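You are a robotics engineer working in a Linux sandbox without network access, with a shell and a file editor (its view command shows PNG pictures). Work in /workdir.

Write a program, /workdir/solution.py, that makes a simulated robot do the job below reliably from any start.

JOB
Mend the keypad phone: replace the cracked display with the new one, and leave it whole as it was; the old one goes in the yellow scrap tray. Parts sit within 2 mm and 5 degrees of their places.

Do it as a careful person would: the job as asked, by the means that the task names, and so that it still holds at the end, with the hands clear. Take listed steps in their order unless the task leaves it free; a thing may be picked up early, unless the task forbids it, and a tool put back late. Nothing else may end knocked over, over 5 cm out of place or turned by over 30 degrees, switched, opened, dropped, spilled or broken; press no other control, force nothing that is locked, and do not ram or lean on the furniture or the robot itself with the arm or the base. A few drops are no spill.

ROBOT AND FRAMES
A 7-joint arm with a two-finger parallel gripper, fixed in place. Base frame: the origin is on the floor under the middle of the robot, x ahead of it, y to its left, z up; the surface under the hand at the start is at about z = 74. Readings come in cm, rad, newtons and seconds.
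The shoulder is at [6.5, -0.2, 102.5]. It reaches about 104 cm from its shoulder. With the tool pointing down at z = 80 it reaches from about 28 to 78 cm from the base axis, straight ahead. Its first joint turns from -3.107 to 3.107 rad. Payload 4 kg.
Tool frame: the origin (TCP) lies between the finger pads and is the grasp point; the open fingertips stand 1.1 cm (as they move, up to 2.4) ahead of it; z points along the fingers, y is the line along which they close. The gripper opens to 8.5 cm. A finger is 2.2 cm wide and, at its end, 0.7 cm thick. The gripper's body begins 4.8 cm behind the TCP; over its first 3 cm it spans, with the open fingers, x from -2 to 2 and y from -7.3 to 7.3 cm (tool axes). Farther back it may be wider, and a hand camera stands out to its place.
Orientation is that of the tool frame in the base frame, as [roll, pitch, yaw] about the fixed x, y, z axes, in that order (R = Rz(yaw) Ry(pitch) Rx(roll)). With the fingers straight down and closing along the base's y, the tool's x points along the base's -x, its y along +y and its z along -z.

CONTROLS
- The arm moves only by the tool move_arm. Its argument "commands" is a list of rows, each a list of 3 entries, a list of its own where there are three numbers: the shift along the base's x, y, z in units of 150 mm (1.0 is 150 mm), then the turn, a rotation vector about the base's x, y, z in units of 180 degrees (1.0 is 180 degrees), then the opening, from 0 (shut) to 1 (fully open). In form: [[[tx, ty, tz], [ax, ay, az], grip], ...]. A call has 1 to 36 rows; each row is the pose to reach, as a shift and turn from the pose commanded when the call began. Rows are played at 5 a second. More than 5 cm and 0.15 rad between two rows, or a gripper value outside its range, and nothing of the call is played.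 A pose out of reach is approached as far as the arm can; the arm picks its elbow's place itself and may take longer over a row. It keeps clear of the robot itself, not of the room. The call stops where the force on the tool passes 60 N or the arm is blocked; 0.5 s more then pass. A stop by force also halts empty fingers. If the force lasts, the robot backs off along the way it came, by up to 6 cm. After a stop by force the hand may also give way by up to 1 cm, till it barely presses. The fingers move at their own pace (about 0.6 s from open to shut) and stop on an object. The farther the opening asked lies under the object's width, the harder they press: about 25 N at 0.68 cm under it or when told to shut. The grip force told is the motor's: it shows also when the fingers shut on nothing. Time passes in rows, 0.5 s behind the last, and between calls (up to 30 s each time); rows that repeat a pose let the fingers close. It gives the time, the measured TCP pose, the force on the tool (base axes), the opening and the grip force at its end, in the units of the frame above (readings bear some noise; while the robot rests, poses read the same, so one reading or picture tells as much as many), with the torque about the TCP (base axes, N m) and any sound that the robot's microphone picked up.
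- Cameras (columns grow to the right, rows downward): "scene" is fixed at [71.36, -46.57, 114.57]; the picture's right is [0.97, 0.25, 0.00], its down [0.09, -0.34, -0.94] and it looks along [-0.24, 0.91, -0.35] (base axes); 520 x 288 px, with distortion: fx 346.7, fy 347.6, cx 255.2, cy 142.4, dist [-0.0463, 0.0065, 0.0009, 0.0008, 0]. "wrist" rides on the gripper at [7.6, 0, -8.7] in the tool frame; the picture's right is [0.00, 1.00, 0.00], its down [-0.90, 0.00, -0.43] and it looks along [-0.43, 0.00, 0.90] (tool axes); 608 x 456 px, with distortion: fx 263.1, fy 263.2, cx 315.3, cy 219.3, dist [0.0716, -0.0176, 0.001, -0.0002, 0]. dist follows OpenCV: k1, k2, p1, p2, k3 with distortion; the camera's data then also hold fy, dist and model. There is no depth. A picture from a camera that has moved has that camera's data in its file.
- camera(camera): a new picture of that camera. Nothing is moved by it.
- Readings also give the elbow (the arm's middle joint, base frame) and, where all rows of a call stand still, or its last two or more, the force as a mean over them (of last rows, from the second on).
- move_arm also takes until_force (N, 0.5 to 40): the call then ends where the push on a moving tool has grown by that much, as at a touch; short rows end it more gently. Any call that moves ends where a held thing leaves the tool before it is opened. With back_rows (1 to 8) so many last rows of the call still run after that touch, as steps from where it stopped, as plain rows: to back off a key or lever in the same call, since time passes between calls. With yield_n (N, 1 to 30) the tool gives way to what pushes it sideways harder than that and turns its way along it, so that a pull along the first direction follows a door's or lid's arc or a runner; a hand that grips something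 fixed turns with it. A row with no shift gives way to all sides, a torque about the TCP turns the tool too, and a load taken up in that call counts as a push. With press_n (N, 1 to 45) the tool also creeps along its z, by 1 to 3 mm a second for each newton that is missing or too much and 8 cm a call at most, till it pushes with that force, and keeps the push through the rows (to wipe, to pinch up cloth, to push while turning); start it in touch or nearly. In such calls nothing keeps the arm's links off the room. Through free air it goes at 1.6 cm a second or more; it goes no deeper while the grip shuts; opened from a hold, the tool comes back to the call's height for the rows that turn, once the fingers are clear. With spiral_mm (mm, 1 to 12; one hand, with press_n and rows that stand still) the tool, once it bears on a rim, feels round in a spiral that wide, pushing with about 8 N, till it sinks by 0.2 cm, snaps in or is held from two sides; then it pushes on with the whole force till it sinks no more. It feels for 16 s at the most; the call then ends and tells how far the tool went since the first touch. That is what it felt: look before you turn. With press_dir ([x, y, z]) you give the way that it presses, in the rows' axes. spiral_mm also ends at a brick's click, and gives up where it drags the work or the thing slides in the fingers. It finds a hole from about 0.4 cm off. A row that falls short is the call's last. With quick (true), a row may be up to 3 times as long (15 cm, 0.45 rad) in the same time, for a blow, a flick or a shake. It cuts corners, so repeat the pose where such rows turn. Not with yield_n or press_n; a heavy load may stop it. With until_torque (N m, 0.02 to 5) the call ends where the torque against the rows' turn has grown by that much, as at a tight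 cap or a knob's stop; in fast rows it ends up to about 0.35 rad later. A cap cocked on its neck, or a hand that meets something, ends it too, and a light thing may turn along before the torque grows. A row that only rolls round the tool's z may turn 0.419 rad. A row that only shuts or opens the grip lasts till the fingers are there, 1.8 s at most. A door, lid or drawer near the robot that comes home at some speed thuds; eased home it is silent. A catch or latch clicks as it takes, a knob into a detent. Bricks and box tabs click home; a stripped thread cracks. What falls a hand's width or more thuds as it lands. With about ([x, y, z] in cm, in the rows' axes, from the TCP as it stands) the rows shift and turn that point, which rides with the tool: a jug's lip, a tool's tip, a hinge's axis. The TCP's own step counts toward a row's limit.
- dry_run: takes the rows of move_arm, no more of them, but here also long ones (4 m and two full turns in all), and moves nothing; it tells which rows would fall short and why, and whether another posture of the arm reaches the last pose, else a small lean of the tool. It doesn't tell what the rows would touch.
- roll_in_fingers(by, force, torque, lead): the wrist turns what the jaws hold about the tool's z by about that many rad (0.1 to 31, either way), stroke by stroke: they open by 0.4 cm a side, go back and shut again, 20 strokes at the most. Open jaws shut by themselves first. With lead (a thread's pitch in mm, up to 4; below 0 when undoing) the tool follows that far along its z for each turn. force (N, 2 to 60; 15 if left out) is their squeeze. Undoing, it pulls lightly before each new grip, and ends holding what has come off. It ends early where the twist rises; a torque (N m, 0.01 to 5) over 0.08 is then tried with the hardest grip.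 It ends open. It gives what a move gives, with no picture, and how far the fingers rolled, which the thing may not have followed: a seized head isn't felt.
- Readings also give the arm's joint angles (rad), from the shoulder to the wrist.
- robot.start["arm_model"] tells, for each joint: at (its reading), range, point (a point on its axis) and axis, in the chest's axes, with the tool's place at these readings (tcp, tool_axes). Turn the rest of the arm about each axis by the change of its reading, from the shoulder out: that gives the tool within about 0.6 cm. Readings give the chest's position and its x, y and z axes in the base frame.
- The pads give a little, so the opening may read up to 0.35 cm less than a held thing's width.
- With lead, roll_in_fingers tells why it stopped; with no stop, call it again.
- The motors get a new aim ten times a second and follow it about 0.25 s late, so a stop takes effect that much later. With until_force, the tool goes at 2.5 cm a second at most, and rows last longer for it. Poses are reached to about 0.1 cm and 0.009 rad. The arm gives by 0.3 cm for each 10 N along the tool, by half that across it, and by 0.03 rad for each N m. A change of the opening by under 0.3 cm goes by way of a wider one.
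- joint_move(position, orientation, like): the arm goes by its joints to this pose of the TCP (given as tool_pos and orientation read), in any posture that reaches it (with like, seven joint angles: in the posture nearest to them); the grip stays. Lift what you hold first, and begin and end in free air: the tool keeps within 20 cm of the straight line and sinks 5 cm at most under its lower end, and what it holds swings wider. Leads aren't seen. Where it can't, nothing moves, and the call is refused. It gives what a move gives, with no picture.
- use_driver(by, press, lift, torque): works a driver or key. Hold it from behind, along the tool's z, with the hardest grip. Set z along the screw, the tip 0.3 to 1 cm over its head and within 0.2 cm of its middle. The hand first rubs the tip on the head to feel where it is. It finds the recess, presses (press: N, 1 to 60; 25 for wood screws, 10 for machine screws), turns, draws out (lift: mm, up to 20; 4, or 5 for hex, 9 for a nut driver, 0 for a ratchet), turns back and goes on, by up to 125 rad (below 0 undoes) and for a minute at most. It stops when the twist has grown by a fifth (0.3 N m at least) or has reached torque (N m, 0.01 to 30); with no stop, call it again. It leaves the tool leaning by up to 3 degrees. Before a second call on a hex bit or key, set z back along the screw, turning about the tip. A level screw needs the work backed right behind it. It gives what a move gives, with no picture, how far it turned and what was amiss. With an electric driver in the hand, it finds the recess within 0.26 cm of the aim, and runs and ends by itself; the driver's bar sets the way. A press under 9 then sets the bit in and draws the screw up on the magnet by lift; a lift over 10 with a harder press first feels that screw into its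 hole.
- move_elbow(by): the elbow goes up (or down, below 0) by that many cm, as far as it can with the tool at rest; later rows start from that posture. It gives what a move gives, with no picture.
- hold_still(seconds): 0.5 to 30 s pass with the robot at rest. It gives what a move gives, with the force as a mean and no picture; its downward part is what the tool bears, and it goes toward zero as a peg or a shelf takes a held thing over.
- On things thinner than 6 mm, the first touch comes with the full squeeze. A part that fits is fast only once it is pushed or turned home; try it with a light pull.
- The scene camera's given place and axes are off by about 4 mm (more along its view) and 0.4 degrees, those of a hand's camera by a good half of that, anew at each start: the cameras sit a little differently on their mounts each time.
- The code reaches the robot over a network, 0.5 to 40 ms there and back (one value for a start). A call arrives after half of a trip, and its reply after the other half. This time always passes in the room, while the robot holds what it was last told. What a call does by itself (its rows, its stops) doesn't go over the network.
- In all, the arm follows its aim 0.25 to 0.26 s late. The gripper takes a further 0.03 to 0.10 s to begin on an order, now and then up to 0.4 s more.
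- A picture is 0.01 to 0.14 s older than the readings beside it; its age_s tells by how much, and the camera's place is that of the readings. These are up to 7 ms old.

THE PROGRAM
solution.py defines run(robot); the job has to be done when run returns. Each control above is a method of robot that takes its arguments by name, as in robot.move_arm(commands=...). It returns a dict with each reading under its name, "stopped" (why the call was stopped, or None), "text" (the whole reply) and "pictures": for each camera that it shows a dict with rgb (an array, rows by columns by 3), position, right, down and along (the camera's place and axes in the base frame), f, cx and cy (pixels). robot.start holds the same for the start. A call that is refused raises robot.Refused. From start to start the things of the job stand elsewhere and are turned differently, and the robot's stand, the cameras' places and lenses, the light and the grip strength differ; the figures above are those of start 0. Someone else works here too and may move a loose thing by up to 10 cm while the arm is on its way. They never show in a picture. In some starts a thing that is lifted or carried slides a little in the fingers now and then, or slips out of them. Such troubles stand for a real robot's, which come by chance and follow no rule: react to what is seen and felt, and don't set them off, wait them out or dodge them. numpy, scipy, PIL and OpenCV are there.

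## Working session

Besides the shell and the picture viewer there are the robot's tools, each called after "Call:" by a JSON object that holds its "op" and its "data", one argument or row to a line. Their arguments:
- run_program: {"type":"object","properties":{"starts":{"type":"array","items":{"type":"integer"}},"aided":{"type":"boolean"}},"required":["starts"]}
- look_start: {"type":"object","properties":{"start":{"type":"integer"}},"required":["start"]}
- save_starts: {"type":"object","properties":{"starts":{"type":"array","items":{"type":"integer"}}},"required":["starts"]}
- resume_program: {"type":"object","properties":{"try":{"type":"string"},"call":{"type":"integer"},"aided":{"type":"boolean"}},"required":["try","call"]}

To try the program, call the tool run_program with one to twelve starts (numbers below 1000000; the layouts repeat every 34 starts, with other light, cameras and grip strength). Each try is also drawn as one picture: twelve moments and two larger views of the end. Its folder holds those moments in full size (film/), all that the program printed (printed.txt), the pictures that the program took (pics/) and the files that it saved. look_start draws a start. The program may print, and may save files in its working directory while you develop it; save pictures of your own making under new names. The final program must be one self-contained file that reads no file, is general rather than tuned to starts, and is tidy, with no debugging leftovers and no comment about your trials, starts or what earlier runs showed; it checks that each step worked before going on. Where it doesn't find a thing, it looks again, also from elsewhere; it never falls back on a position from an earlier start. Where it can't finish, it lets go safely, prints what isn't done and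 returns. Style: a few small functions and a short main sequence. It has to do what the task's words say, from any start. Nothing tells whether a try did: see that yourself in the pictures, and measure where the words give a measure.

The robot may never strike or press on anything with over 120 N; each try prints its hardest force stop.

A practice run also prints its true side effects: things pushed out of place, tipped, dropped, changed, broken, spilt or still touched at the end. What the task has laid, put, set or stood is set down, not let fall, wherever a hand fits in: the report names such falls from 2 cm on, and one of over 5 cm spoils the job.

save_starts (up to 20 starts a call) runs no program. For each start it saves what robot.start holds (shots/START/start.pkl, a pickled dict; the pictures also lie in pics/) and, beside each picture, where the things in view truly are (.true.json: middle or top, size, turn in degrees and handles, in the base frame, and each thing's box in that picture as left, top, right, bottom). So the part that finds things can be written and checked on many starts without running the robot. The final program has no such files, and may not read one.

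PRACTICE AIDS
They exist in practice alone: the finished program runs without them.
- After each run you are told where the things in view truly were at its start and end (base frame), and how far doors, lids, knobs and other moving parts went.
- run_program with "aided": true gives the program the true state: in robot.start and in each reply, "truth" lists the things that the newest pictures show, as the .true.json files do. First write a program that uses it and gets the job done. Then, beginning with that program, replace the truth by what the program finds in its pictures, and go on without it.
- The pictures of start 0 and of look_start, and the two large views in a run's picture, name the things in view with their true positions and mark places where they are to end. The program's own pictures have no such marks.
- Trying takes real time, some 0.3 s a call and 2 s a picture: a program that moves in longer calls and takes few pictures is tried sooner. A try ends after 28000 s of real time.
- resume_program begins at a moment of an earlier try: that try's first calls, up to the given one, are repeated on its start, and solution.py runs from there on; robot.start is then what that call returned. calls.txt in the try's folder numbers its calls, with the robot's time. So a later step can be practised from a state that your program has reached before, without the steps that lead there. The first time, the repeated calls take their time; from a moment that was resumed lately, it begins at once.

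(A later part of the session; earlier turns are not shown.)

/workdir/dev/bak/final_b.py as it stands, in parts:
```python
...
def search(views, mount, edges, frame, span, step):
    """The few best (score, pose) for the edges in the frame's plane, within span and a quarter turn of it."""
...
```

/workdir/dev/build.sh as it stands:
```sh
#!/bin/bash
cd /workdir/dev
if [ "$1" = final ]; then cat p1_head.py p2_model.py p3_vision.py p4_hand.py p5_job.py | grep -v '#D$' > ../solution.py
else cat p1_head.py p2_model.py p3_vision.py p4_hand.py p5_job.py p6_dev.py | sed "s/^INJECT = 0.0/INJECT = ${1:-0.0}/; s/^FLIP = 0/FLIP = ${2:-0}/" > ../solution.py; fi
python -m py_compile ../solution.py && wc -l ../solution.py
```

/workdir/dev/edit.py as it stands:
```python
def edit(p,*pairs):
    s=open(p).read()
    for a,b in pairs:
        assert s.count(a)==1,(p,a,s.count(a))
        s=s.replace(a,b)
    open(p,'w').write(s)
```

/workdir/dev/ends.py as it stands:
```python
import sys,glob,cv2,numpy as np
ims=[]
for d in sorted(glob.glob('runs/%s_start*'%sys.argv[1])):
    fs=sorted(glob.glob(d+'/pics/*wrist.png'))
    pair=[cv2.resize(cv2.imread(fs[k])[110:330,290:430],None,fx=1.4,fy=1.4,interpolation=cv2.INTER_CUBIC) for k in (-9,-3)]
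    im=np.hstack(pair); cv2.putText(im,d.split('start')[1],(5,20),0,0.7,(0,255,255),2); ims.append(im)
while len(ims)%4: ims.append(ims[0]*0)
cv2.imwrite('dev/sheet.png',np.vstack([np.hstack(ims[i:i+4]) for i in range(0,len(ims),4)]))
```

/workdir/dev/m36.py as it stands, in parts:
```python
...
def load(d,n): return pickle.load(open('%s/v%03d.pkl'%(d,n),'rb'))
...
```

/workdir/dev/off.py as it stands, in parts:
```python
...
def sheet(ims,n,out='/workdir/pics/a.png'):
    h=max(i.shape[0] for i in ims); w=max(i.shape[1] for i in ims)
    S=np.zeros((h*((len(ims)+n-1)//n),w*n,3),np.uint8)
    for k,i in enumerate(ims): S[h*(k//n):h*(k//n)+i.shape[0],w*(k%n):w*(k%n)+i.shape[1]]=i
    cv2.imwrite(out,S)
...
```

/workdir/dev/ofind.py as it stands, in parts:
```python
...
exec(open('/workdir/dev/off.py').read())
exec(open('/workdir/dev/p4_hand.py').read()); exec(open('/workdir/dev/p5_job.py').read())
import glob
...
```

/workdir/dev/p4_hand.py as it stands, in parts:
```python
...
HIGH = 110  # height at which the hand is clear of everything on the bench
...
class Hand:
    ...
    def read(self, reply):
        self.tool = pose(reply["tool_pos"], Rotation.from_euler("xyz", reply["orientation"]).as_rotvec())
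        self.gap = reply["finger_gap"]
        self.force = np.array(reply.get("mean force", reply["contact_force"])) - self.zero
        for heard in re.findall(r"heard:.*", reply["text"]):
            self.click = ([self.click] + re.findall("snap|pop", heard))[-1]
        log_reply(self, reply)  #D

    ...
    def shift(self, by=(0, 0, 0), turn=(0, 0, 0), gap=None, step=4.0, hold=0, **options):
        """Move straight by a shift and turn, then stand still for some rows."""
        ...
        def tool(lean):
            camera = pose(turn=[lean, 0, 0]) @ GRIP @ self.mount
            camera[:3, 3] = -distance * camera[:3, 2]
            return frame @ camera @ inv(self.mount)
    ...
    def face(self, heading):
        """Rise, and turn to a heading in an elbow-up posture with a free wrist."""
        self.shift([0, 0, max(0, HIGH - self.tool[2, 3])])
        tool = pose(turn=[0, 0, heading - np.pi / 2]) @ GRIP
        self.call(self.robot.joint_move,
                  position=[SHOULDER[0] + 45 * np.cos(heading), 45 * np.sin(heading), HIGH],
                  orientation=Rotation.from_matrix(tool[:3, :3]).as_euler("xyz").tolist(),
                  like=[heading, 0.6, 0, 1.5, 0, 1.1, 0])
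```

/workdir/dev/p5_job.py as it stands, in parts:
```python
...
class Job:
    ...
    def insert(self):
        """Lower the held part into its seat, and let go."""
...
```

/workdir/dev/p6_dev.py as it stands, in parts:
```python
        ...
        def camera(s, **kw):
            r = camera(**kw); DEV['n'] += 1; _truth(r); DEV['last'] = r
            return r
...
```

View /workdir/dev/z1.png

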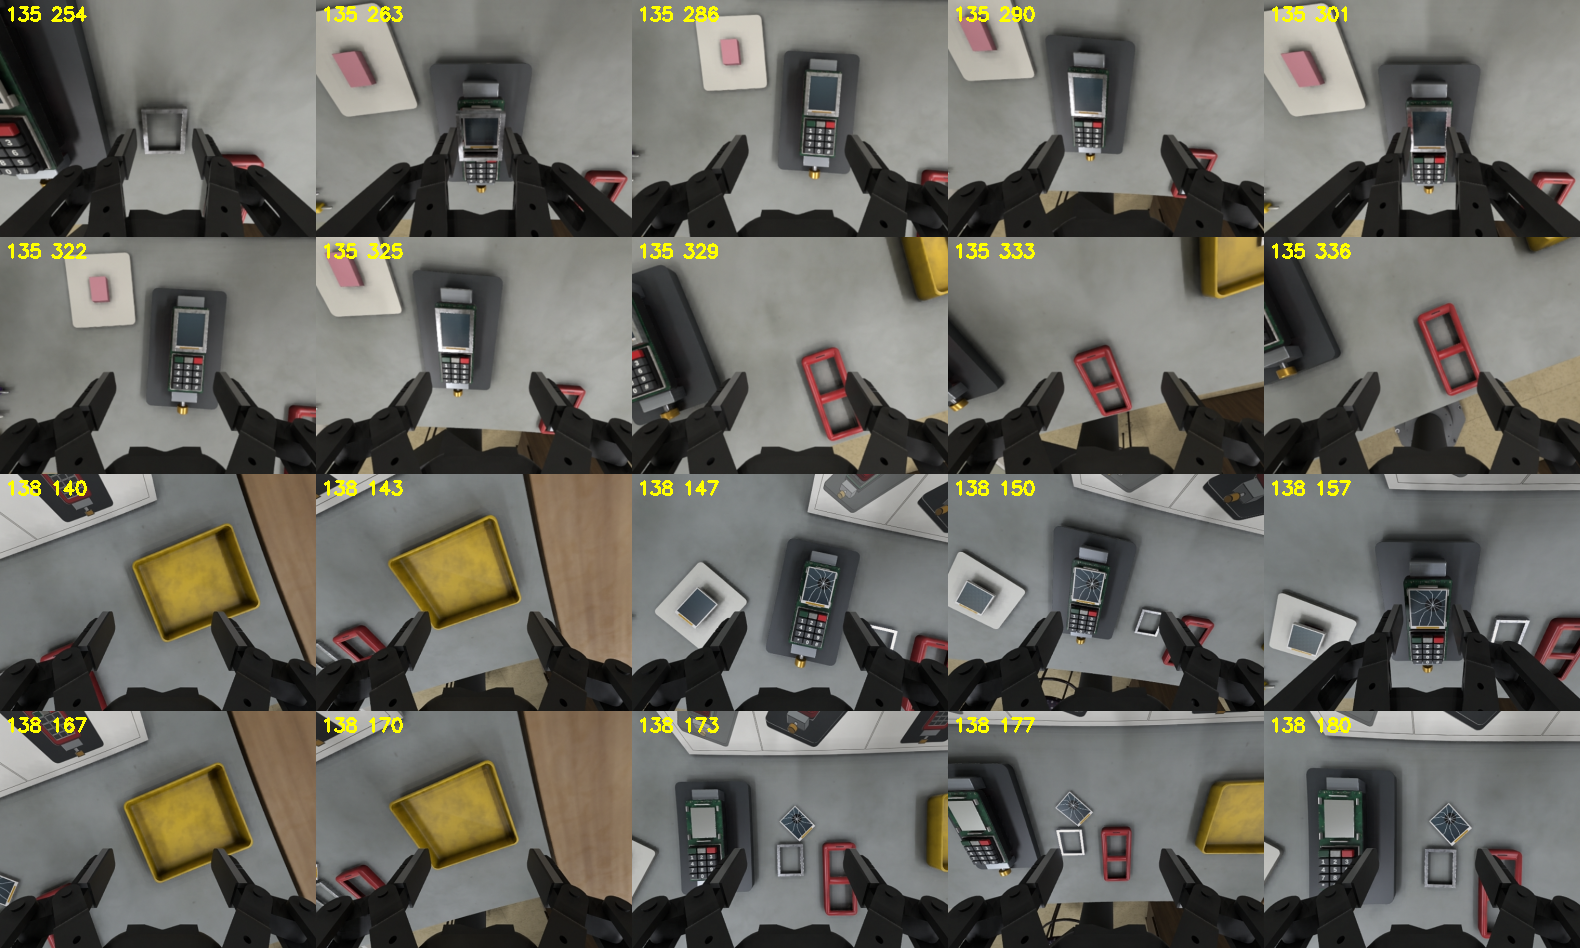

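Call:
{"op": "run_program", "data": {
  "starts": [142,143,144,145,146,147,148,149,150,151,152,153]
}}

```text
start 142: the program ran to its end; ended at 404 s after 339 calls; force stops 0; side effects: none; picture: runs/032_start142/film.png
truly, at the start (base frame, cm): new display middle [24.9, 59.3, 75.5], turned -32.0 degrees; phone keypad middle [34.8, 40.5, 78.1], turned -45.0 degrees; red front shell middle [36.8, 42.4, 77.9], turned -45.0 degrees; cracked display middle [38.5, 44.1, 78.0], turned -45.0 degrees; scrap top [64.3, 14.9, 74.4], turned -45.0 degrees; clamped keypad phone middle [36.7, 42.4, 76.0], turned -45.0 degrees; display rest middle [24.9, 59.3, 74.6], turned -32.0 degrees; purple test plug middle [11.9, 56.4, 74.5], turned 45.0 degrees; blue test plug middle [9.0, 54.4, 74.6], turned 45.0 degrees; yellow test plug middle [6.8, 51.5, 74.6], turned 45.0 degrees; test speaker middle [13.4, 69.3, 78.5], turned -45.0 degrees; repair leaflet middle [62.0, 45.9, 87.3], turned -43.0 degrees
truly, at the end (base frame, cm): new display middle [38.4, 44.1, 78.0], turned -45.0 degrees; phone keypad middle [34.8, 40.5, 78.1], turned -45.0 degrees; display retainer middle [38.5, 44.1, 77.9], turned -45.0 degrees; red front shell middle [36.8, 42.4, 77.9], turned -45.0 degrees; cracked display middle [64.3, 14.9, 74.6], turned -45.0 degrees; scrap top [64.4, 14.9, 74.4], turned -45.0 degrees; clamped keypad phone middle [36.7, 42.4, 76.0], turned -45.0 degrees; repair leaflet middle [62.0, 45.9, 87.3], turned -43.0 degrees; display rest middle [24.9, 59.3, 74.6], turned -32.0 degrees; purple test plug middle [11.9, 56.4, 74.5], turned 45.0 degrees; blue test plug middle [9.0, 54.4, 74.6], turned 45.0 degrees; yellow test plug middle [6.8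, 51.5, 74.6], turned 45.0 degrees; test speaker middle [13.4, 69.3, 78.5], turned -45.0 degrees; yellow scrap tray middle [64.4, 14.9, 75.2], turned -45.0 degrees
The phone is mended.

start 143: the program ran to its end; ended at 404 s after 336 calls; force stops 0; side effects: none; picture: runs/032_start143/film.png
truly, at the start (base frame, cm): new display middle [22.9, 51.9, 75.5], turned -33.0 degrees; phone keypad middle [34.8, 40.5, 78.1], turned -45.0 degrees; display retainer middle [38.5, 44.1, 77.9], turned -45.0 degrees; red front shell middle [36.8, 42.4, 77.9], turned -45.0 degrees; cracked display middle [38.5, 44.1, 78.0], turned -45.0 degrees; scrap top [64.3, 14.9, 74.4], turned -45.0 degrees; yellow scrap tray middle [64.3, 14.9, 75.2], turned -45.0 degrees; clamped keypad phone middle [36.7, 42.4, 76.0], turned -45.0 degrees
truly, at the end (base frame, cm): new display middle [38.4, 44.1, 78.0], turned -45.0 degrees; phone keypad middle [34.8, 40.5, 78.1], turned -45.0 degrees; display retainer middle [38.5, 44.1, 77.9], turned -45.0 degrees; red front shell middle [36.8, 42.4, 77.9], turned -45.0 degrees; cracked display middle [64.3, 14.8, 74.6], turned -45.0 degrees; scrap top [64.3, 14.9, 74.4], turned -45.0 degrees; clamped keypad phone middle [36.7, 42.4, 76.0], turned -45.0 degrees; display rest middle [22.9, 51.9, 74.6], turned -33.0 degrees; repair leaflet middle [67.0, 41.6, 87.3], turned -44.0 degrees; purple test plug middle [11.9, 56.4, 74.5], turned 45.0 degrees; blue test plug middle [9.0, 54.4, 74.6], turned 45.0 degrees; yellow test plug middle [6.8, 51.5, 74.6], turned 45.0 degrees; test speaker middle [13.4, 69.3, 78.5], turned -45.0 degrees; stock carton of wick middle [48.7, 79.3, 78.2], turned -47.0 degrees; yellow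 scrap tray middle [64.3, 14.9, 75.2], turned -45.0 degrees; stock carton of fuses middle [44.0, 83.9, 77.3], turned -41.0 degrees
The phone is mended.

start 144: the program ran to its end; ended at 515 s after 412 calls; force stops 0; side effects: none; picture: runs/032_start144/film.png
truly, at the start (base frame, cm): new display middle [22.8, 65.9, 75.5], turned -56.0 degrees; phone keypad middle [38.3, 58.1, 78.1], turned -45.0 degrees; red front shell middle [40.3, 60.1, 77.9], turned -45.0 degrees; cracked display middle [42.0, 61.8, 78.0], turned -45.0 degrees; scrap top [67.9, 32.5, 74.4], turned -45.0 degrees; clamped keypad phone middle [40.2, 60.0, 76.0], turned -45.0 degrees; display rest middle [22.8, 65.9, 74.6], turned -56.0 degrees
truly, at the end (base frame, cm): new display middle [42.0, 61.8, 78.0], turned -45.0 degrees; phone keypad middle [38.3, 58.1, 78.1], turned -45.0 degrees; display retainer middle [42.0, 61.8, 77.9], turned -45.0 degrees; red front shell middle [40.3, 60.1, 77.9], turned -45.0 degrees; cracked display middle [67.9, 32.6, 74.6], turned -45.0 degrees; scrap top [67.9, 32.5, 74.4], turned -45.0 degrees; clamped keypad phone middle [40.2, 60.0, 76.0], turned -45.0 degrees; display rest middle [22.8, 65.9, 74.6], turned -56.0 degrees; repair leaflet middle [69.5, 66.8, 87.3], turned -44.0 degrees; purple test plug middle [15.5, 74.0, 74.5], turned 45.0 degrees; blue test plug middle [12.5, 72.1, 74.6], turned 45.0 degrees; yellow test plug middle [10.4, 69.2, 74.6], turned 45.0 degrees; test speaker middle [17.0, 87.0, 78.5], turned -45.0 degrees; stock carton of wick middle [52.3, 96.9, 78.2], turned -47.0 degrees; yellow scrap tray middle [67.9, 32.5, 75.2], turned -45.0 degrees; stock carton of fuses middle [47.6, 101.6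, 77.3], turned -41.0 degrees
Mishap: the hand was stopped in row 5: the held thing left the tool
The phone is mended.

start 145: the program ran to its end; ended at 429 s after 356 calls; force stops 0; side effects: none; picture: runs/032_start145/film.png
truly, at the start (base frame, cm): new display middle [34.7, 66.1, 75.5], turned -54.0 degrees; phone keypad middle [41.9, 47.5, 78.1], turned -45.0 degrees; display retainer middle [45.5, 51.2, 77.9], turned -45.0 degrees; red front shell middle [43.8, 49.5, 77.9], turned -45.0 degrees; cracked display middle [45.5, 51.2, 78.0], turned -45.0 degrees; scrap top [71.4, 21.9, 74.4], turned -45.0 degrees; clamped keypad phone middle [43.8, 49.4, 76.0], turned -45.0 degrees; yellow scrap tray middle [71.4, 21.9, 75.2], turned -45.0 degrees; repair leaflet middle [70.2, 57.4, 87.3], turned -37.0 degrees
truly, at the end (base frame, cm): new display middle [45.5, 51.2, 78.0], turned -45.0 degrees; phone keypad middle [41.9, 47.5, 78.1], turned -45.0 degrees; red front shell middle [43.8, 49.5, 77.9], turned -45.0 degrees; cracked display middle [71.4, 21.9, 74.6], turned -45.0 degrees; scrap top [71.4, 21.9, 74.4], turned -45.0 degrees; clamped keypad phone middle [43.8, 49.4, 76.0], turned -45.0 degrees; display rest middle [34.7, 66.1, 74.6], turned -54.0 degrees; repair leaflet middle [70.2, 57.4, 87.3], turned -37.0 degrees; purple test plug middle [19.0, 63.4, 74.5], turned 45.0 degrees; blue test plug middle [16.0, 61.5, 74.6], turned 45.0 degrees; yellow test plug middle [13.9, 58.6, 74.6], turned 45.0 degrees; test speaker middle [20.5, 76.4, 78.5], turned -45.0 degrees; stock carton of wick middle [55.8, 86.3, 78.2], turned -47.0 degrees; yellow scrap tray middle [71.4, 21.9, 75.2], turned -45.0 degrees; stock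 carton of fuses middle [51.1, 91.0, 77.3], turned -41.0 degrees
The phone is mended.

start 146: the program ran to its end; ended at 514 s after 386 calls; force stops 0; side effects: none; picture: runs/032_start146/film.png
truly, at the start (base frame, cm): new display middle [20.8, 51.6, 75.5], turned -42.0 degrees; phone keypad middle [38.3, 44.0, 78.1], turned -45.0 degrees; red front shell middle [40.3, 46.0, 77.9], turned -45.0 degrees; cracked display middle [42.0, 47.7, 78.0], turned -45.0 degrees; scrap top [67.9, 18.4, 74.4], turned -45.0 degrees; display rest middle [20.8, 51.6, 74.6], turned -42.0 degrees; yellow test plug middle [10.4, 55.1, 74.6], turned 45.0 degrees; blue test plug middle [12.5, 57.9, 74.6], turned 45.0 degrees; purple test plug middle [15.5, 59.9, 74.5], turned 45.0 degrees; clamped keypad phone middle [40.2, 45.9, 76.0], turned -45.0 degrees; test speaker middle [17.0, 72.8, 78.5], turned -45.0 degrees
truly, at the end (base frame, cm): new display middle [42.0, 47.6, 78.0], turned -45.0 degrees; phone keypad middle [38.3, 44.0, 78.1], turned -45.0 degrees; red front shell middle [40.3, 46.0, 77.9], turned -45.0 degrees; cracked display middle [68.1, 18.0, 74.6], turned -45.0 degrees; scrap top [67.9, 18.4, 74.4], turned -45.0 degrees; clamped keypad phone middle [40.2, 45.9, 76.0], turned -45.0 degrees; display rest middle [20.8, 51.6, 74.6], turned -42.0 degrees; repair leaflet middle [64.3, 56.2, 87.3], turned -41.0 degrees; purple test plug middle [15.5, 59.9, 74.5], turned 45.0 degrees; blue test plug middle [12.5, 57.9, 74.6], turned 45.0 degrees; yellow test plug middle [10.4, 55.1, 74.6], turned 45.0 degrees; test speaker middle [17.0, 72.8, 78.5], turned -45.0 degrees; yellow scrap tray middle [67.9, 18.4, 75.2], turned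 -45.0 degrees
The phone is mended.

start 147: the program ran to its end; ended at 413 s after 352 calls; force stops 0; side effects: none; picture: runs/032_start147/film.png
truly, at the start (base frame, cm): new display middle [37.2, 60.6, 75.5], turned -37.0 degrees; phone keypad middle [41.9, 47.5, 78.1], turned -45.0 degrees; red front shell middle [43.8, 49.5, 77.9], turned -45.0 degrees; cracked display middle [45.5, 51.2, 78.0], turned -45.0 degrees; scrap top [71.4, 21.9, 74.4], turned -45.0 degrees; yellow test plug middle [13.9, 58.6, 74.6], turned 45.0 degrees; blue test plug middle [16.1, 61.4, 74.6], turned 45.0 degrees; purple test plug middle [19.0, 63.4, 74.5], turned 45.0 degrees; clamped keypad phone middle [43.8, 49.4, 76.0], turned -45.0 degrees; display rest middle [37.2, 60.6, 74.6], turned -37.0 degrees; test speaker middle [20.5, 76.4, 78.5], turned -45.0 degrees
truly, at the end (base frame, cm): new display middle [45.5, 51.2, 78.0], turned -45.0 degrees; phone keypad middle [41.9, 47.5, 78.1], turned -45.0 degrees; red front shell middle [43.8, 49.5, 77.9], turned -45.0 degrees; cracked display middle [71.5, 21.9, 74.6], turned -45.0 degrees; scrap top [71.4, 21.9, 74.4], turned -45.0 degrees; clamped keypad phone middle [43.8, 49.4, 76.0], turned -45.0 degrees; display rest middle [37.2, 60.6, 74.6], turned -37.0 degrees; repair leaflet middle [67.8, 60.0, 87.3], turned -49.0 degrees; purple test plug middle [19.0, 63.4, 74.5], turned 45.0 degrees; blue test plug middle [16.1, 61.4, 74.6], turned 45.0 degrees; yellow test plug middle [13.9, 58.6, 74.6], turned 45.0 degrees; test speaker middle [20.5, 76.4, 78.5], turned -45.0 degrees; yellow scrap tray middle [71.4, 21.9, 75.2], turned -45.0 degrees; stock carton of fuses middle [51.1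, 91.0, 77.3], turned -41.0 degrees
The phone is mended.

start 148: the program ran to its end; ended at 428 s after 362 calls; force stops 0; side effects: none; picture: runs/032_start148/film.png
truly, at the start (base frame, cm): new display middle [36.0, 70.3, 75.5], turned -26.0 degrees; phone keypad middle [41.9, 54.6, 78.1], turned -45.0 degrees; red front shell middle [43.8, 56.6, 77.9], turned -45.0 degrees; cracked display middle [45.5, 58.3, 78.0], turned -45.0 degrees; scrap top [71.4, 29.0, 74.4], turned -45.0 degrees
truly, at the end (base frame, cm): new display middle [45.6, 58.3, 78.0], turned -45.0 degrees; phone keypad middle [41.9, 54.6, 78.1], turned -45.0 degrees; display retainer middle [45.5, 58.3, 77.9], turned -45.0 degrees; red front shell middle [43.8, 56.6, 77.9], turned -45.0 degrees; cracked display middle [71.2, 29.0, 74.6], turned -45.0 degrees; scrap top [71.4, 29.0, 74.4], turned -45.0 degrees; clamped keypad phone middle [43.8, 56.5, 76.0], turned -45.0 degrees; display rest middle [36.0, 70.3, 74.6], turned -26.0 degrees; repair leaflet middle [71.1, 63.8, 87.3], turned -47.0 degrees; purple test plug middle [19.0, 70.5, 74.5], turned 45.0 degrees; blue test plug middle [16.1, 68.5, 74.6], turned 45.0 degrees; yellow test plug middle [13.9, 65.7, 74.6], turned 45.0 degrees; test speaker middle [20.5, 83.4, 78.5], turned -45.0 degrees; stock carton of wick middle [55.8, 93.4, 78.2], turned -47.0 degrees; yellow scrap tray middle [71.4, 29.0, 75.2], turned -45.0 degrees; stock carton of fuses middle [51.1, 98.1, 77.3], turned -41.0 degrees
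The phone is mended.

start 149: the program ran to its end; ended at 406 s after 346 calls; force stops 0; side effects: none; picture: runs/032_start149/film.png
truly, at the start (base frame, cm): new display middle [21.0, 54.6, 75.5], turned -10.0 degrees; phone keypad middle [31.2, 44.0, 78.1], turned -45.0 degrees; red front shell middle [33.2, 46.0, 77.9], turned -45.0 degrees; cracked display middle [34.9, 47.7, 78.0], turned -45.0 degrees; scrap top [60.8, 18.4, 74.4], turned -45.0 degrees; yellow test plug middle [3.3, 55.1, 74.6], turned 45.0 degrees; blue test plug middle [5.4, 57.9, 74.6], turned 45.0 degrees; purple test plug middle [8.4, 59.9, 74.5], turned 45.0 degrees; display rest middle [21.0, 54.6, 74.6], turned -10.0 degrees; clamped keypad phone middle [33.2, 45.9, 76.0], turned -45.0 degrees
truly, at the end (base frame, cm): new display middle [34.9, 47.6, 78.0], turned -45.0 degrees; phone keypad middle [31.2, 44.0, 78.1], turned -45.0 degrees; red front shell middle [33.2, 46.0, 77.9], turned -45.0 degrees; cracked display middle [60.8, 18.4, 74.6], turned -45.0 degrees; scrap top [60.8, 18.4, 74.4], turned -45.0 degrees; clamped keypad phone middle [33.2, 45.9, 76.0], turned -45.0 degrees; display rest middle [21.0, 54.6, 74.6], turned -10.0 degrees; repair leaflet middle [60.1, 50.4, 87.3], turned -48.0 degrees; purple test plug middle [8.4, 59.9, 74.5], turned 45.0 degrees; blue test plug middle [5.4, 57.9, 74.6], turned 45.0 degrees; yellow test plug middle [3.3, 55.1, 74.6], turned 45.0 degrees; test speaker middle [9.9, 72.8, 78.5], turned -45.0 degrees; yellow scrap tray middle [60.8, 18.4, 75.2], turned -45.0 degrees; stock carton of fuses middle [40.5, 87.5, 77.3], turned -41.0 degrees
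Mishap: the hand was stopped in row 1: the arm was blocked (arm near the robot's body)
The phone is mended.

start 150: the program ran to its end; ended at 424 s after 360 calls; force stops 0; side effects: none; picture: runs/032_start150/film.png
truly, at the start (base frame, cm): new display middle [30.5, 56.2, 75.5], turned -44.0 degrees; phone keypad middle [38.3, 44.0, 78.1], turned -45.0 degrees; red front shell middle [40.3, 46.0, 77.9], turned -45.0 degrees; cracked display middle [42.0, 47.7, 78.0], turned -45.0 degrees; scrap top [67.9, 18.4, 74.4], turned -45.0 degrees; yellow test plug middle [10.4, 55.1, 74.6], turned 45.0 degrees; blue test plug middle [12.5, 57.9, 74.6], turned 45.0 degrees; purple test plug middle [15.5, 59.9, 74.5], turned 45.0 degrees; test speaker middle [17.0, 72.8, 78.5], turned -45.0 degrees; display rest middle [30.5, 56.2, 74.6], turned -44.0 degrees
truly, at the end (base frame, cm): new display middle [42.0, 47.6, 78.0], turned -45.0 degrees; phone keypad middle [38.3, 44.0, 78.1], turned -45.0 degrees; red front shell middle [40.3, 46.0, 77.9], turned -45.0 degrees; cracked display middle [67.7, 18.2, 74.6], turned -45.0 degrees; scrap top [67.9, 18.4, 74.4], turned -45.0 degrees; clamped keypad phone middle [40.2, 45.9, 76.0], turned -45.0 degrees; display rest middle [30.5, 56.2, 74.6], turned -44.0 degrees; repair leaflet middle [72.1, 48.4, 87.3], turned -42.0 degrees; purple test plug middle [15.5, 59.9, 74.5], turned 45.0 degrees; blue test plug middle [12.5, 57.9, 74.6], turned 45.0 degrees; yellow test plug middle [10.4, 55.1, 74.6], turned 45.0 degrees; test speaker middle [17.0, 72.8, 78.5], turned -45.0 degrees; stock carton of wick middle [52.3, 82.8, 78.2], turned -47.0 degrees; yellow scrap tray middle [67.9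, 18.4, 75.2], turned -45.0 degrees; stock carton of fuses middle [47.6, 87.5, 77.3], turned -41.0 degrees
The phone is mended.

start 151: the program ran to its end; ended at 476 s after 381 calls; force stops 0; side effects: none; picture: runs/032_start151/film.png
truly, at the start (base frame, cm): new display middle [20.6, 63.9, 75.5], turned -68.0 degrees; phone keypad middle [27.7, 47.5, 78.1], turned -45.0 degrees; red front shell middle [29.7, 49.5, 77.9], turned -45.0 degrees; cracked display middle [31.4, 51.2, 78.0], turned -45.0 degrees; scrap top [57.3, 21.9, 74.4], turned -45.0 degrees; clamped keypad phone middle [29.6, 49.4, 76.0], turned -45.0 degrees; display rest middle [20.6, 63.9, 74.6], turned -68.0 degrees; repair leaflet middle [62.8, 50.5, 87.3], turned -42.0 degrees; purple test plug middle [4.9, 63.4, 74.5], turned 45.0 degrees
truly, at the end (base frame, cm): new display middle [31.4, 51.2, 78.0], turned -45.0 degrees; phone keypad middle [27.7, 47.5, 78.1], turned -45.0 degrees; red front shell middle [29.7, 49.5, 77.9], turned -45.0 degrees; cracked display middle [57.3, 21.6, 74.6], turned -45.0 degrees; scrap top [57.3, 21.9, 74.4], turned -45.0 degrees; clamped keypad phone middle [29.6, 49.4, 76.0], turned -45.0 degrees; display rest middle [20.6, 63.9, 74.6], turned -68.0 degrees; purple test plug middle [4.9, 63.4, 74.5], turned 45.0 degrees; repair leaflet middle [62.8, 50.5, 87.3], turned -42.0 degrees; blue test plug middle [1.9, 61.4, 74.6], turned 45.0 degrees; yellow test plug middle [-0.2, 58.6, 74.6], turned 45.0 degrees; test speaker middle [6.3, 76.4, 78.5], turned -45.0 degrees; stock carton of wick middle [41.6, 86.3, 78.2], turned -47.0 degrees; yellow scrap tray middle [57.3, 21.9, 75.2], turned -45.0 degrees; stock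 carton of fuses middle [37.0, 91.0, 77.3], turned -41.0 degrees
The phone is mended.

start 152: the program ran to its end; ended at 442 s after 366 calls; force stops 0; side effects: none; picture: runs/032_start152/film.png
truly, at the start (base frame, cm): new display middle [21.7, 69.5, 75.5], turned -18.0 degrees; phone keypad middle [31.2, 58.1, 78.1], turned -45.0 degrees; red front shell middle [33.2, 60.1, 77.9], turned -45.0 degrees; cracked display middle [34.9, 61.8, 78.0], turned -45.0 degrees; scrap top [60.8, 32.5, 74.4], turned -45.0 degrees; yellow scrap tray middle [60.8, 32.5, 75.2], turned -45.0 degrees
truly, at the end (base frame, cm): new display middle [34.9, 61.8, 78.0], turned -45.0 degrees; phone keypad middle [31.2, 58.1, 78.1], turned -45.0 degrees; display retainer middle [34.9, 61.8, 77.9], turned -45.0 degrees; red front shell middle [33.2, 60.1, 77.9], turned -45.0 degrees; cracked display middle [60.4, 32.5, 74.6], turned -45.0 degrees; scrap top [60.8, 32.5, 74.4], turned -45.0 degrees; clamped keypad phone middle [33.1, 60.0, 76.0], turned -45.0 degrees; display rest middle [21.7, 69.5, 74.6], turned -18.0 degrees; repair leaflet middle [60.3, 65.7, 87.3], turned -36.0 degrees; purple test plug middle [8.4, 74.0, 74.5], turned 45.0 degrees; blue test plug middle [5.4, 72.1, 74.6], turned 45.0 degrees; yellow test plug middle [3.3, 69.2, 74.6], turned 45.0 degrees; test speaker middle [9.9, 87.0, 78.5], turned -45.0 degrees; stock carton of wick middle [45.2, 97.0, 78.2], turned -47.0 degrees; yellow scrap tray middle [60.8, 32.5, 75.2], turned -45.0 degrees; stock carton of fuses middle [40.5, 101.6, 77.3], turned -41.0 degrees
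The phone is mended.

start 153: the program ran to its end; ended at 450 s after 365 calls; force stops 0; side effects: none; picture: runs/032_start153/film.png
truly, at the start (base frame, cm): new display middle [31.4, 64.2, 75.5], turned -9.0 degrees; phone keypad middle [38.3, 51.1, 78.1], turned -45.0 degrees; red front shell middle [40.3, 53.0, 77.9], turned -45.0 degrees; cracked display middle [42.0, 54.7, 78.0], turned -45.0 degrees; scrap top [67.9, 25.5, 74.4], turned -45.0 degrees; yellow test plug middle [10.4, 62.2, 74.6], turned 45.0 degrees; blue test plug middle [12.5, 65.0, 74.6], turned 45.0 degrees; purple test plug middle [15.5, 67.0, 74.5], turned 45.0 degrees; clamped keypad phone middle [40.2, 53.0, 76.0], turned -45.0 degrees; display rest middle [31.4, 64.2, 74.6], turned -9.0 degrees
truly, at the end (base frame, cm): new display middle [42.0, 54.8, 78.0], turned -45.0 degrees; phone keypad middle [38.3, 51.1, 78.1], turned -45.0 degrees; red front shell middle [40.3, 53.0, 77.9], turned -45.0 degrees; cracked display middle [68.1, 25.5, 74.6], turned -45.0 degrees; scrap top [67.9, 25.4, 74.4], turned -45.0 degrees; clamped keypad phone middle [40.2, 53.0, 76.0], turned -45.0 degrees; display rest middle [31.4, 64.2, 74.6], turned -9.0 degrees; repair leaflet middle [63.2, 63.6, 87.3], turned -48.0 degrees; purple test plug middle [15.5, 67.0, 74.5], turned 45.0 degrees; blue test plug middle [12.5, 65.0, 74.6], turned 45.0 degrees; yellow test plug middle [10.4, 62.2, 74.6], turned 45.0 degrees; test speaker middle [17.0, 79.9, 78.5], turned -45.0 degrees; yellow scrap tray middle [67.9, 25.4, 75.2], turned -45.0 degrees
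The phone is mended.
```

```bash
cd /workdir; head -40 runs/032_start149/calls.txt | tr '\n' ';'; echo; ls runs/032_start149/pics | grep png | head -24 | tr '\n' ' '; python - <<'E'
import json,glob
for f in sorted(glob.glob('runs/032_start149/pics/*.json'))[:8]:
    d=json.load(open(f)); print(f.split('/')[-1], {k:v for k,v in d.items() if k in('position','along','right')})
E
python dev/ends.py 032
```

```text
1 0.0 s camera;2 0.0 s camera;3 1.3 s move_arm;4 2.6 s move_arm;5 3.8 s move_arm;6 3.8 s camera;7 3.8 s camera;8 5.0 s move_arm;9 10.0 s joint_move;10 11.5 s move_arm;11 12.5 s move_arm;12 12.5 s camera;13 16.8 s move_arm;14 17.7 s move_arm;15 17.7 s camera;16 19.3 s move_arm;17 20.2 s move_arm;18 20.2 s camera;19 22.1 s move_arm;20 23.0 s move_arm;21 23.0 s camera;22 24.1 s move_arm;23 25.1 s move_arm;24 25.1 s camera;25 26.8 s move_arm;26 27.7 s move_arm;27 27.7 s camera;28 29.5 s move_arm;29 30.5 s move_arm;30 30.5 s camera;31 34.0 s move_arm;32 35.5 s move_arm;33 36.4 s move_arm;34 36.4 s camera;35 37.5 s move_arm;36 38.7 s move_arm;37 39.8 s move_arm;38 40.9 s move_arm;39 42.0 s move_arm;40 43.1 s move_arm;
000_scene.png 000_wrist.png 001_scene.png 002_scene.png 006_scene.png 007_scene.png 013_wrist.png 017_wrist.png 020_wrist.png 024_wrist.png 027_wrist.png 031_wrist.png 034_wrist.png 039_wrist.png 054_wrist.png 058_wrist.png 062_wrist.png 065_wrist.png 074_wrist.png 092_wrist.png 095_wrist.png 099_wrist.png 102_wrist.png 109_wrist.png 000_scene.json {'position': [58.19, -44.25, 115.99], 'right': [0.9625, 0.2714, 0.0], 'along': [-0.2531, 0.8978, -0.3605]}
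000_wrist.json {'position': [-2.66, 37.16, 115.97], 'right': [-0.0008, 1.0, -0.0], 'along': [0.4297, 0.0002, -0.9029]}
001_scene.json {'position': [58.19, -44.25, 115.99], 'right': [0.9625, 0.2714, 0.0], 'along': [-0.2531, 0.8978, -0.3605]}
002_scene.json {'position': [58.19, -44.25, 115.99], 'right': [0.9625, 0.2714, 0.0], 'along': [-0.2531, 0.8978, -0.3605]}
006_scene.json {'position': [58.19, -44.25, 115.99], 'right': [0.9625, 0.2714, 0.0], 'along': [-0.2531, 0.8978, -0.3605]}
007_scene.json {'position': [58.19, -44.25, 115.99], 'right': [0.9625, 0.2714, 0.0], 'along': [-0.2531, 0.8978, -0.3605]}
013_wrist.json {'position': [38.25, 47.57, 104.56], 'right': [0.828, -0.5606, 0.0042], 'along': [-0.1056, -0.1632, -0.9809]}
017_wrist.json {'position': [41.92, 43.33, 97.93], 'right': [-0.2487, -0.9686, -0.0072], 'along': [-0.415, 0.1133, -0.9028]}
```

View /workdir/dev/sheet.png

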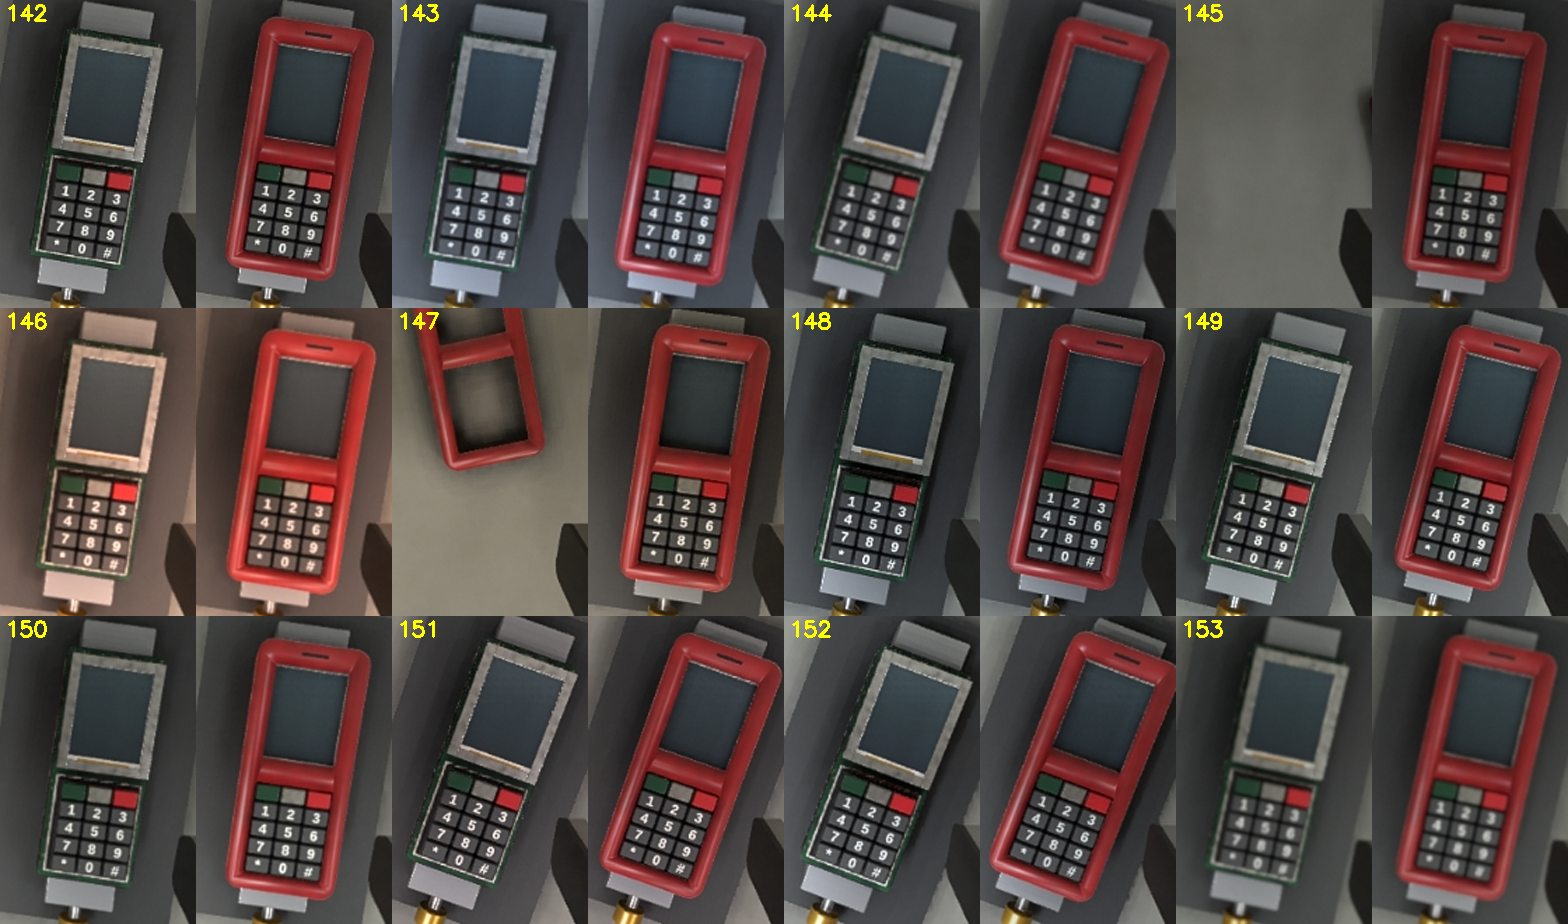

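```bash
cd /workdir; cat > dev/ends.py <<'E'
import sys,glob,json,cv2,numpy as np
ims=[]
for d in sorted(glob.glob('runs/%s_start*'%sys.argv[1])):
    fs=sorted(glob.glob(d+'/pics/*wrist.png'))
    P=[np.array(json.load(open(f[:-4]+'.json'))['position']) for f in fs]
    crop=lambda k: cv2.resize(cv2.imread(fs[k])[110:330,290:430],None,fx=1.4,fy=1.4,interpolation=cv2.INTER_CUBIC)
    red=lambda im: (im[...,2].astype(int)-im[...,1]>50).mean()
    k=next(k for k in range(len(fs)-6,0,-1) if np.linalg.norm(P[k]-P[-3])<3 and red(crop(k))<0.03)
    im=np.hstack([crop(k),crop(-3)]); cv2.putText(im,d.split('start')[1],(5,20),0,0.7,(0,255,255),2); ims.append(im)
while len(ims)%4: ims.append(ims[0]*0)
cv2.imwrite('dev/sheet.png',cv2.resize(np.vstack([np.hstack(ims[i:i+4]) for i in range(0,len(ims),4)]),None,fx=0.7,fy=0.7,interpolation=cv2.INTER_AREA))
E
python dev/ends.py 032
cat > solution.py <<'E'
def run(robot):
    print(robot.start["text"].split("truth")[0][:700])
    z = robot.start["tool_pos"][2]
    robot.camera(camera="scene"); robot.camera(camera="scene")
    r = robot.move_arm(commands=[[[0, 0, max(0, 110 - z) / 15], [0, 0, 0], 1.0]])
    print(r["text"].split("truth")[0][:900])
    r = robot.move_arm(commands=[[[0, 0, 0], [0, 0, 0], 1.0]])
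    print(r["text"].split("truth")[0][:900])
E
```

```text
(no output)
```

Call:
{"op": "run_program", "data": {
  "starts": [149],
  "aided": true
}}

```text
start 149: the program ran to its end; ended at 2 s after 4 calls; force stops 0; side effects: none; picture: runs/033_start149/film.png
truly, at the start (base frame, cm): new display middle [21.0, 54.6, 75.5], turned -10.0 degrees; phone keypad middle [31.2, 44.0, 78.1], turned -45.0 degrees; red front shell middle [33.2, 46.0, 77.9], turned -45.0 degrees; cracked display middle [34.9, 47.7, 78.0], turned -45.0 degrees; scrap top [60.8, 18.4, 74.4], turned -45.0 degrees; yellow test plug middle [3.3, 55.1, 74.6], turned 45.0 degrees; blue test plug middle [5.4, 57.9, 74.6], turned 45.0 degrees; purple test plug middle [8.4, 59.9, 74.5], turned 45.0 degrees; display rest middle [21.0, 54.6, 74.6], turned -10.0 degrees; clamped keypad phone middle [33.2, 45.9, 76.0], turned -45.0 degrees
truly, at the end (base frame, cm): new display middle [21.0, 54.6, 75.5], turned -10.0 degrees; phone keypad middle [31.2, 44.0, 78.1], turned -45.0 degrees; red front shell middle [33.2, 46.0, 77.9], turned -45.0 degrees; cracked display middle [34.9, 47.7, 78.0], turned -45.0 degrees; scrap top [60.8, 18.4, 74.4], turned -45.0 degrees; yellow test plug middle [3.3, 55.1, 74.6], turned 45.0 degrees; blue test plug middle [5.4, 57.9, 74.6], turned 45.0 degrees; purple test plug middle [8.4, 59.9, 74.5], turned 45.0 degrees; display rest middle [21.0, 54.6, 74.6], turned -10.0 degrees; clamped keypad phone middle [33.2, 45.9, 76.0], turned -45.0 degrees
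time_s: 0.0
tool_pos: [4.99, 37.29, 107.22]
orientation: [-3.141, 0.0, 3.141]
contact_force: [-0.4, 1.1, 0.3]
ft_torque: [-0.01, 0.0, 0.01]
finger_gap: 8.52
gripper_force: 0.1
joint angles: [1.59, 0.154, -0.003, 1.606, 0.0, 1.382, 1.546]
elbow: [6.38, 6.21, 144.47]
chest position: [0.02, 0.0, 102.48]
chest axes: [[1.0, 0.0002, 0.0], [-0.0002, 1.0, 0.0], [0.0, 0.0, 1.0]]
time_s: 1.2
tool_pos: [5.04, 37.29, 107.32]
orientation: [3.14, 0.0, 3.141]
contact_force: [-0.6, -0.4, -0.4]
ft_torque: [-0.01, 0.03, -0.01]
finger_gap: 8.52
gripper_force: 0.0
joint angles: [1.506, 0.155, -0.103, 1.6, 0.016, 1.384, 1.531]
elbow: [7.24, 6.31, 144.4]
joints allow a turn about the tool's z of: [1.222, -1.571]
chest position: [0.02, 0.0, 102.48]
chest axes: [[1.0, 0.0, 0.0], [0.0, 1.0, -0.0001], [0.0, 0.0001, 1.0]]
stops so far: 1
stopped in row 1: the arm was blocked (arm near the robot's body); the commanded pose is now the measured one
time_s: 1.9
tool_pos: [5.04, 37.27, 107.28]
orientation: [-3.141, 0.0, 3.141]
contact_force: [-0.3, 0.4, 0.1]
mean force: [-0.06, -0.4, 0.32]
ft_torque: [0.0, 0.01, 0.02]
finger_gap: 8.52
gripper_force: 0.1
joint angles: [1.506, 0.157, -0.103, 1.602, 0.016, 1.384, 1.531]
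elbow: [7.32, 6.38, 144.36]
joints allow a turn about the tool's z of: [1.222, -1.571]
chest position: [0.02, 0.0, 102.48]
chest axes: [[1.0, 0.0, 0.0], [0.0, 1.0, 0.0], [0.0, 0.0, 1.0]]
stops so far: 1
```

View /workdir/dev/sheet.png

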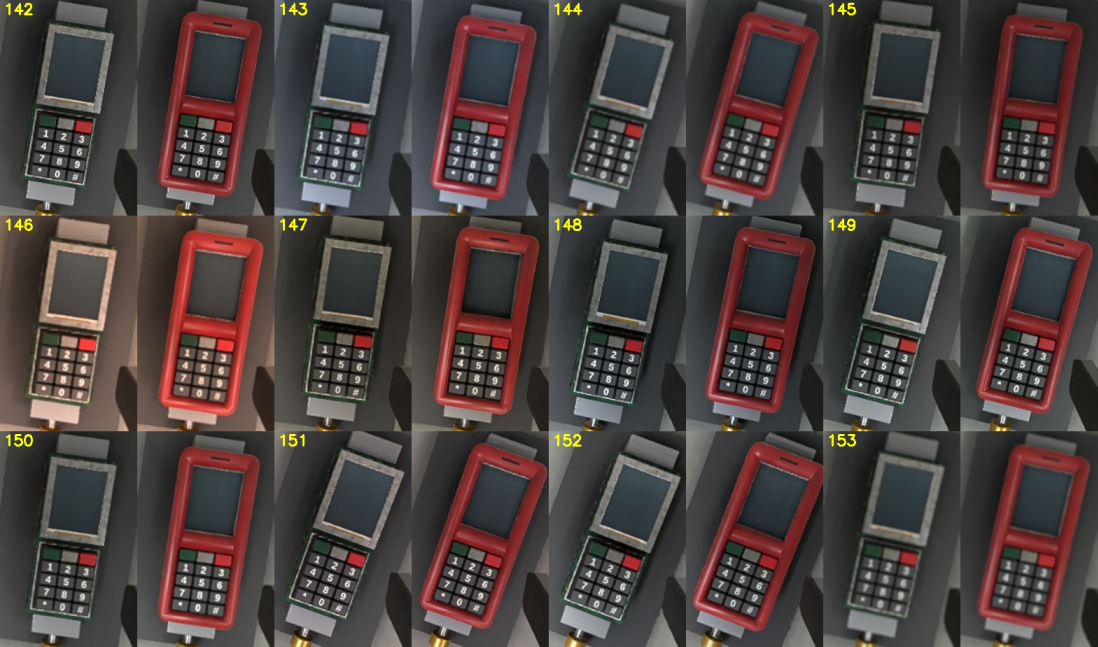

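```bash
cd /workdir; cp dev/bak/final_b.py solution.py; python - <<'E'
import json,glob,numpy as np,re
S={}
for f in glob.glob('runs/*/pics/000_wrist.json'):
    s=int(re.search(r'start(\d+)',f)[1]); d=json.load(open(f))
    if abs(d['along'][2]+0.9)<0.02 and abs(d['right'][1]-1)<0.01: S[s]=np.array(d['position'])+[7.6,0,-8.7]
P=np.array(list(S.values())); print(len(P),P.min(0),P.max(0)); print(np.percentile(P[:,2],[0,10,25,50,75,100]))
for s in (13,47,81,115,149): print(s,S.get(s))
T={}
for f in glob.glob('shots/*/pics/*.true.json'):
    for t in json.load(open(f))['things']:
        if 'foot_top_z' in t: T.setdefault(t['name'],[]).append(t['foot_top_z'][1])
print({k:max(v) for k,v in T.items()})
E
grep -n "HIGH" solution.py
```

```text
34 [ 4.94 -0.33 98.65] [ 48.29  45.86 109.49]
[ 98.65    99.759  102.1875 104.22   107.16   109.49  ]
13 None
47 None
81 [ 12.58  43.12 104.59]
115 None
149 [  4.94  37.16 107.27]
{'new display': 75.6, 'phone keypad': 78.5, 'display retainer': 78.3, 'red front shell': 78.4, 'cracked display': 78.2, 'clamped keypad phone': 78.0, 'yellow scrap tray': 76.4, 'yellow test plug': 75.2, 'blue test plug': 75.2, 'purple test plug': 75.1, 'display rest': 75.3, 'test speaker': 83.0, 'repair leaflet': 100.5}
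333:HIGH = 110  # height at which the hand is clear of everything on the bench
470:        self.shift([0, 0, max(0, HIGH - self.tool[2, 3])])
473:                  position=[SHOULDER[0] + 45 * np.cos(heading), 45 * np.sin(heading), HIGH],
```

```bash
cd /workdir; grep -h "INJECT" runs/*/log.txt | sed 's/^#[0-9]* INJECT //' | awk '{n=$1; t=$NF; c[n]++; if (t>120) d[n]++; else if (t>60) e[n]++; else if (t>15) l[n]++} END {for (k in c) print k, "all",c[k],"down",d[k]+0,"edge",e[k]+0,"leaning",l[k]+0}'; grep -H "INJECT" runs/*/log.txt | awk '$NF>40' | cut -c1-150; grep -l "Not done" runs/0[12]*/printed.txt runs/03*/printed.txt
```

```text
front all 19 down 0 edge 3 leaning 9
new all 9 down 2 edge 0 leaning 1
retainer all 20 down 1 edge 1 leaning 8
cracked all 10 down 3 edge 0 leaning 1
runs/016_start20/log.txt:#351 INJECT retainer [2.  2.2] -> [4.3 2.  3.5] yaw 179.00 tilt 107
runs/016_start23/log.txt:#228 INJECT cracked display [2.4 2.2] -> [6.8 2.6 0.9] yaw 180.00 tilt 156
runs/016_start24/log.txt:#134 INJECT cracked display [5.8 2.1] -> [7.7 2.1 0.9] yaw 181.00 tilt 156
runs/016_start25/log.txt:#60 INJECT front shell [1.9 0. ] -> [4.3 0.1 4. ] yaw 183.00 tilt 97
runs/016_start26/log.txt:#260 INJECT retainer [11.4  0.9] -> [14.8  1.1  0.3] yaw 180.00 tilt 180
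runs/018_start40/log.txt:#354 INJECT retainer [2.9 0.7] -> [3.3 1.2 3.1] yaw 0.00 tilt 44
runs/018_start43/log.txt:#296 INJECT retainer [1.3 1.6] -> [3.4 2.  3.1] yaw -1.00 tilt 44
runs/018_start45/log.txt:#244 INJECT new display [-5.9  2.7] -> [-8.4  2.4  0.7] yaw 188.00 tilt 180
runs/018_start46/log.txt:#236 INJECT cracked display [5.5 2.1] -> [8.1 2.5 0.7] yaw 184.00 tilt 167
runs/019_start49/log.txt:#74 INJECT front shell [ 1.3 -0.5] -> [ 4.  -0.7  4. ] yaw -4.00 tilt 85
runs/019_start50/log.txt:#492 INJECT front shell [ 2.6 -1. ] -> [ 5.1 -0.9  3.9] yaw 180.00 tilt 94
runs/019_start52/log.txt:#240 INJECT new display [-3.1  4.4] -> [-7.3  5.4  0.2] yaw 184.00 tilt 180
runs/011_start14/printed.txt
runs/015_start15/printed.txt
runs/016_start15/printed.txt
runs/016_start20/printed.txt
runs/016_start23/printed.txt
runs/016_start24/printed.txt
runs/016_start25/printed.txt
runs/016_start26/printed.txt
runs/018_start41/printed.txt
runs/018_start45/printed.txt
runs/018_start46/printed.txt
runs/018_start47/printed.txt
runs/019_start49/printed.txt
runs/019_start50/printed.txt
runs/019_start52/printed.txt
runs/026_start120/printed.txt
```

```bash
cd /workdir; python - <<'E'
import sys; sys.path.insert(0,'dev')
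from edit import edit
edit('dev/p4_hand.py',
 ('''        """Rise, and turn to a heading in an elbow-up posture with a free wrist."""
        self.shift([0, 0, max(0, HIGH - self.tool[2, 3])])
''','''        """Rise if the hand is low, and turn to a heading in an elbow-up posture with a free wrist."""
        if self.tool[2, 3] < HIGH - 15:
            self.shift([0, 0, HIGH - self.tool[2, 3]])
'''))
E
bash dev/build.sh final; python - <<'E'
import ast,re
src=open('/workdir/solution.py').read(); t=ast.parse(src)
names=set()
for n in ast.walk(t):
    if isinstance(n,(ast.FunctionDef,ast.ClassDef)): names.add(n.name)
    if isinstance(n,ast.Name) and isinstance(n.ctx,ast.Store): names.add(n.id)
    if isinstance(n,ast.alias): names.add(n.asname or n.name)
    if isinstance(n,ast.Attribute) and isinstance(n.ctx,ast.Store): names.add(n.attr)
print('used once:',[n for n in names if len(re.findall(r'\b%s\b'%n,src))<2]); print(max(map(len,src.split('\n'))))
E
cp solution.py dev/bak/final_c.py; mkdir -p dev/bak/c; cp dev/p[1-6]_*.py dev/bak/c/
```

```text
890 ../solution.py
used once: ['__post_init__', 'run']
120
```

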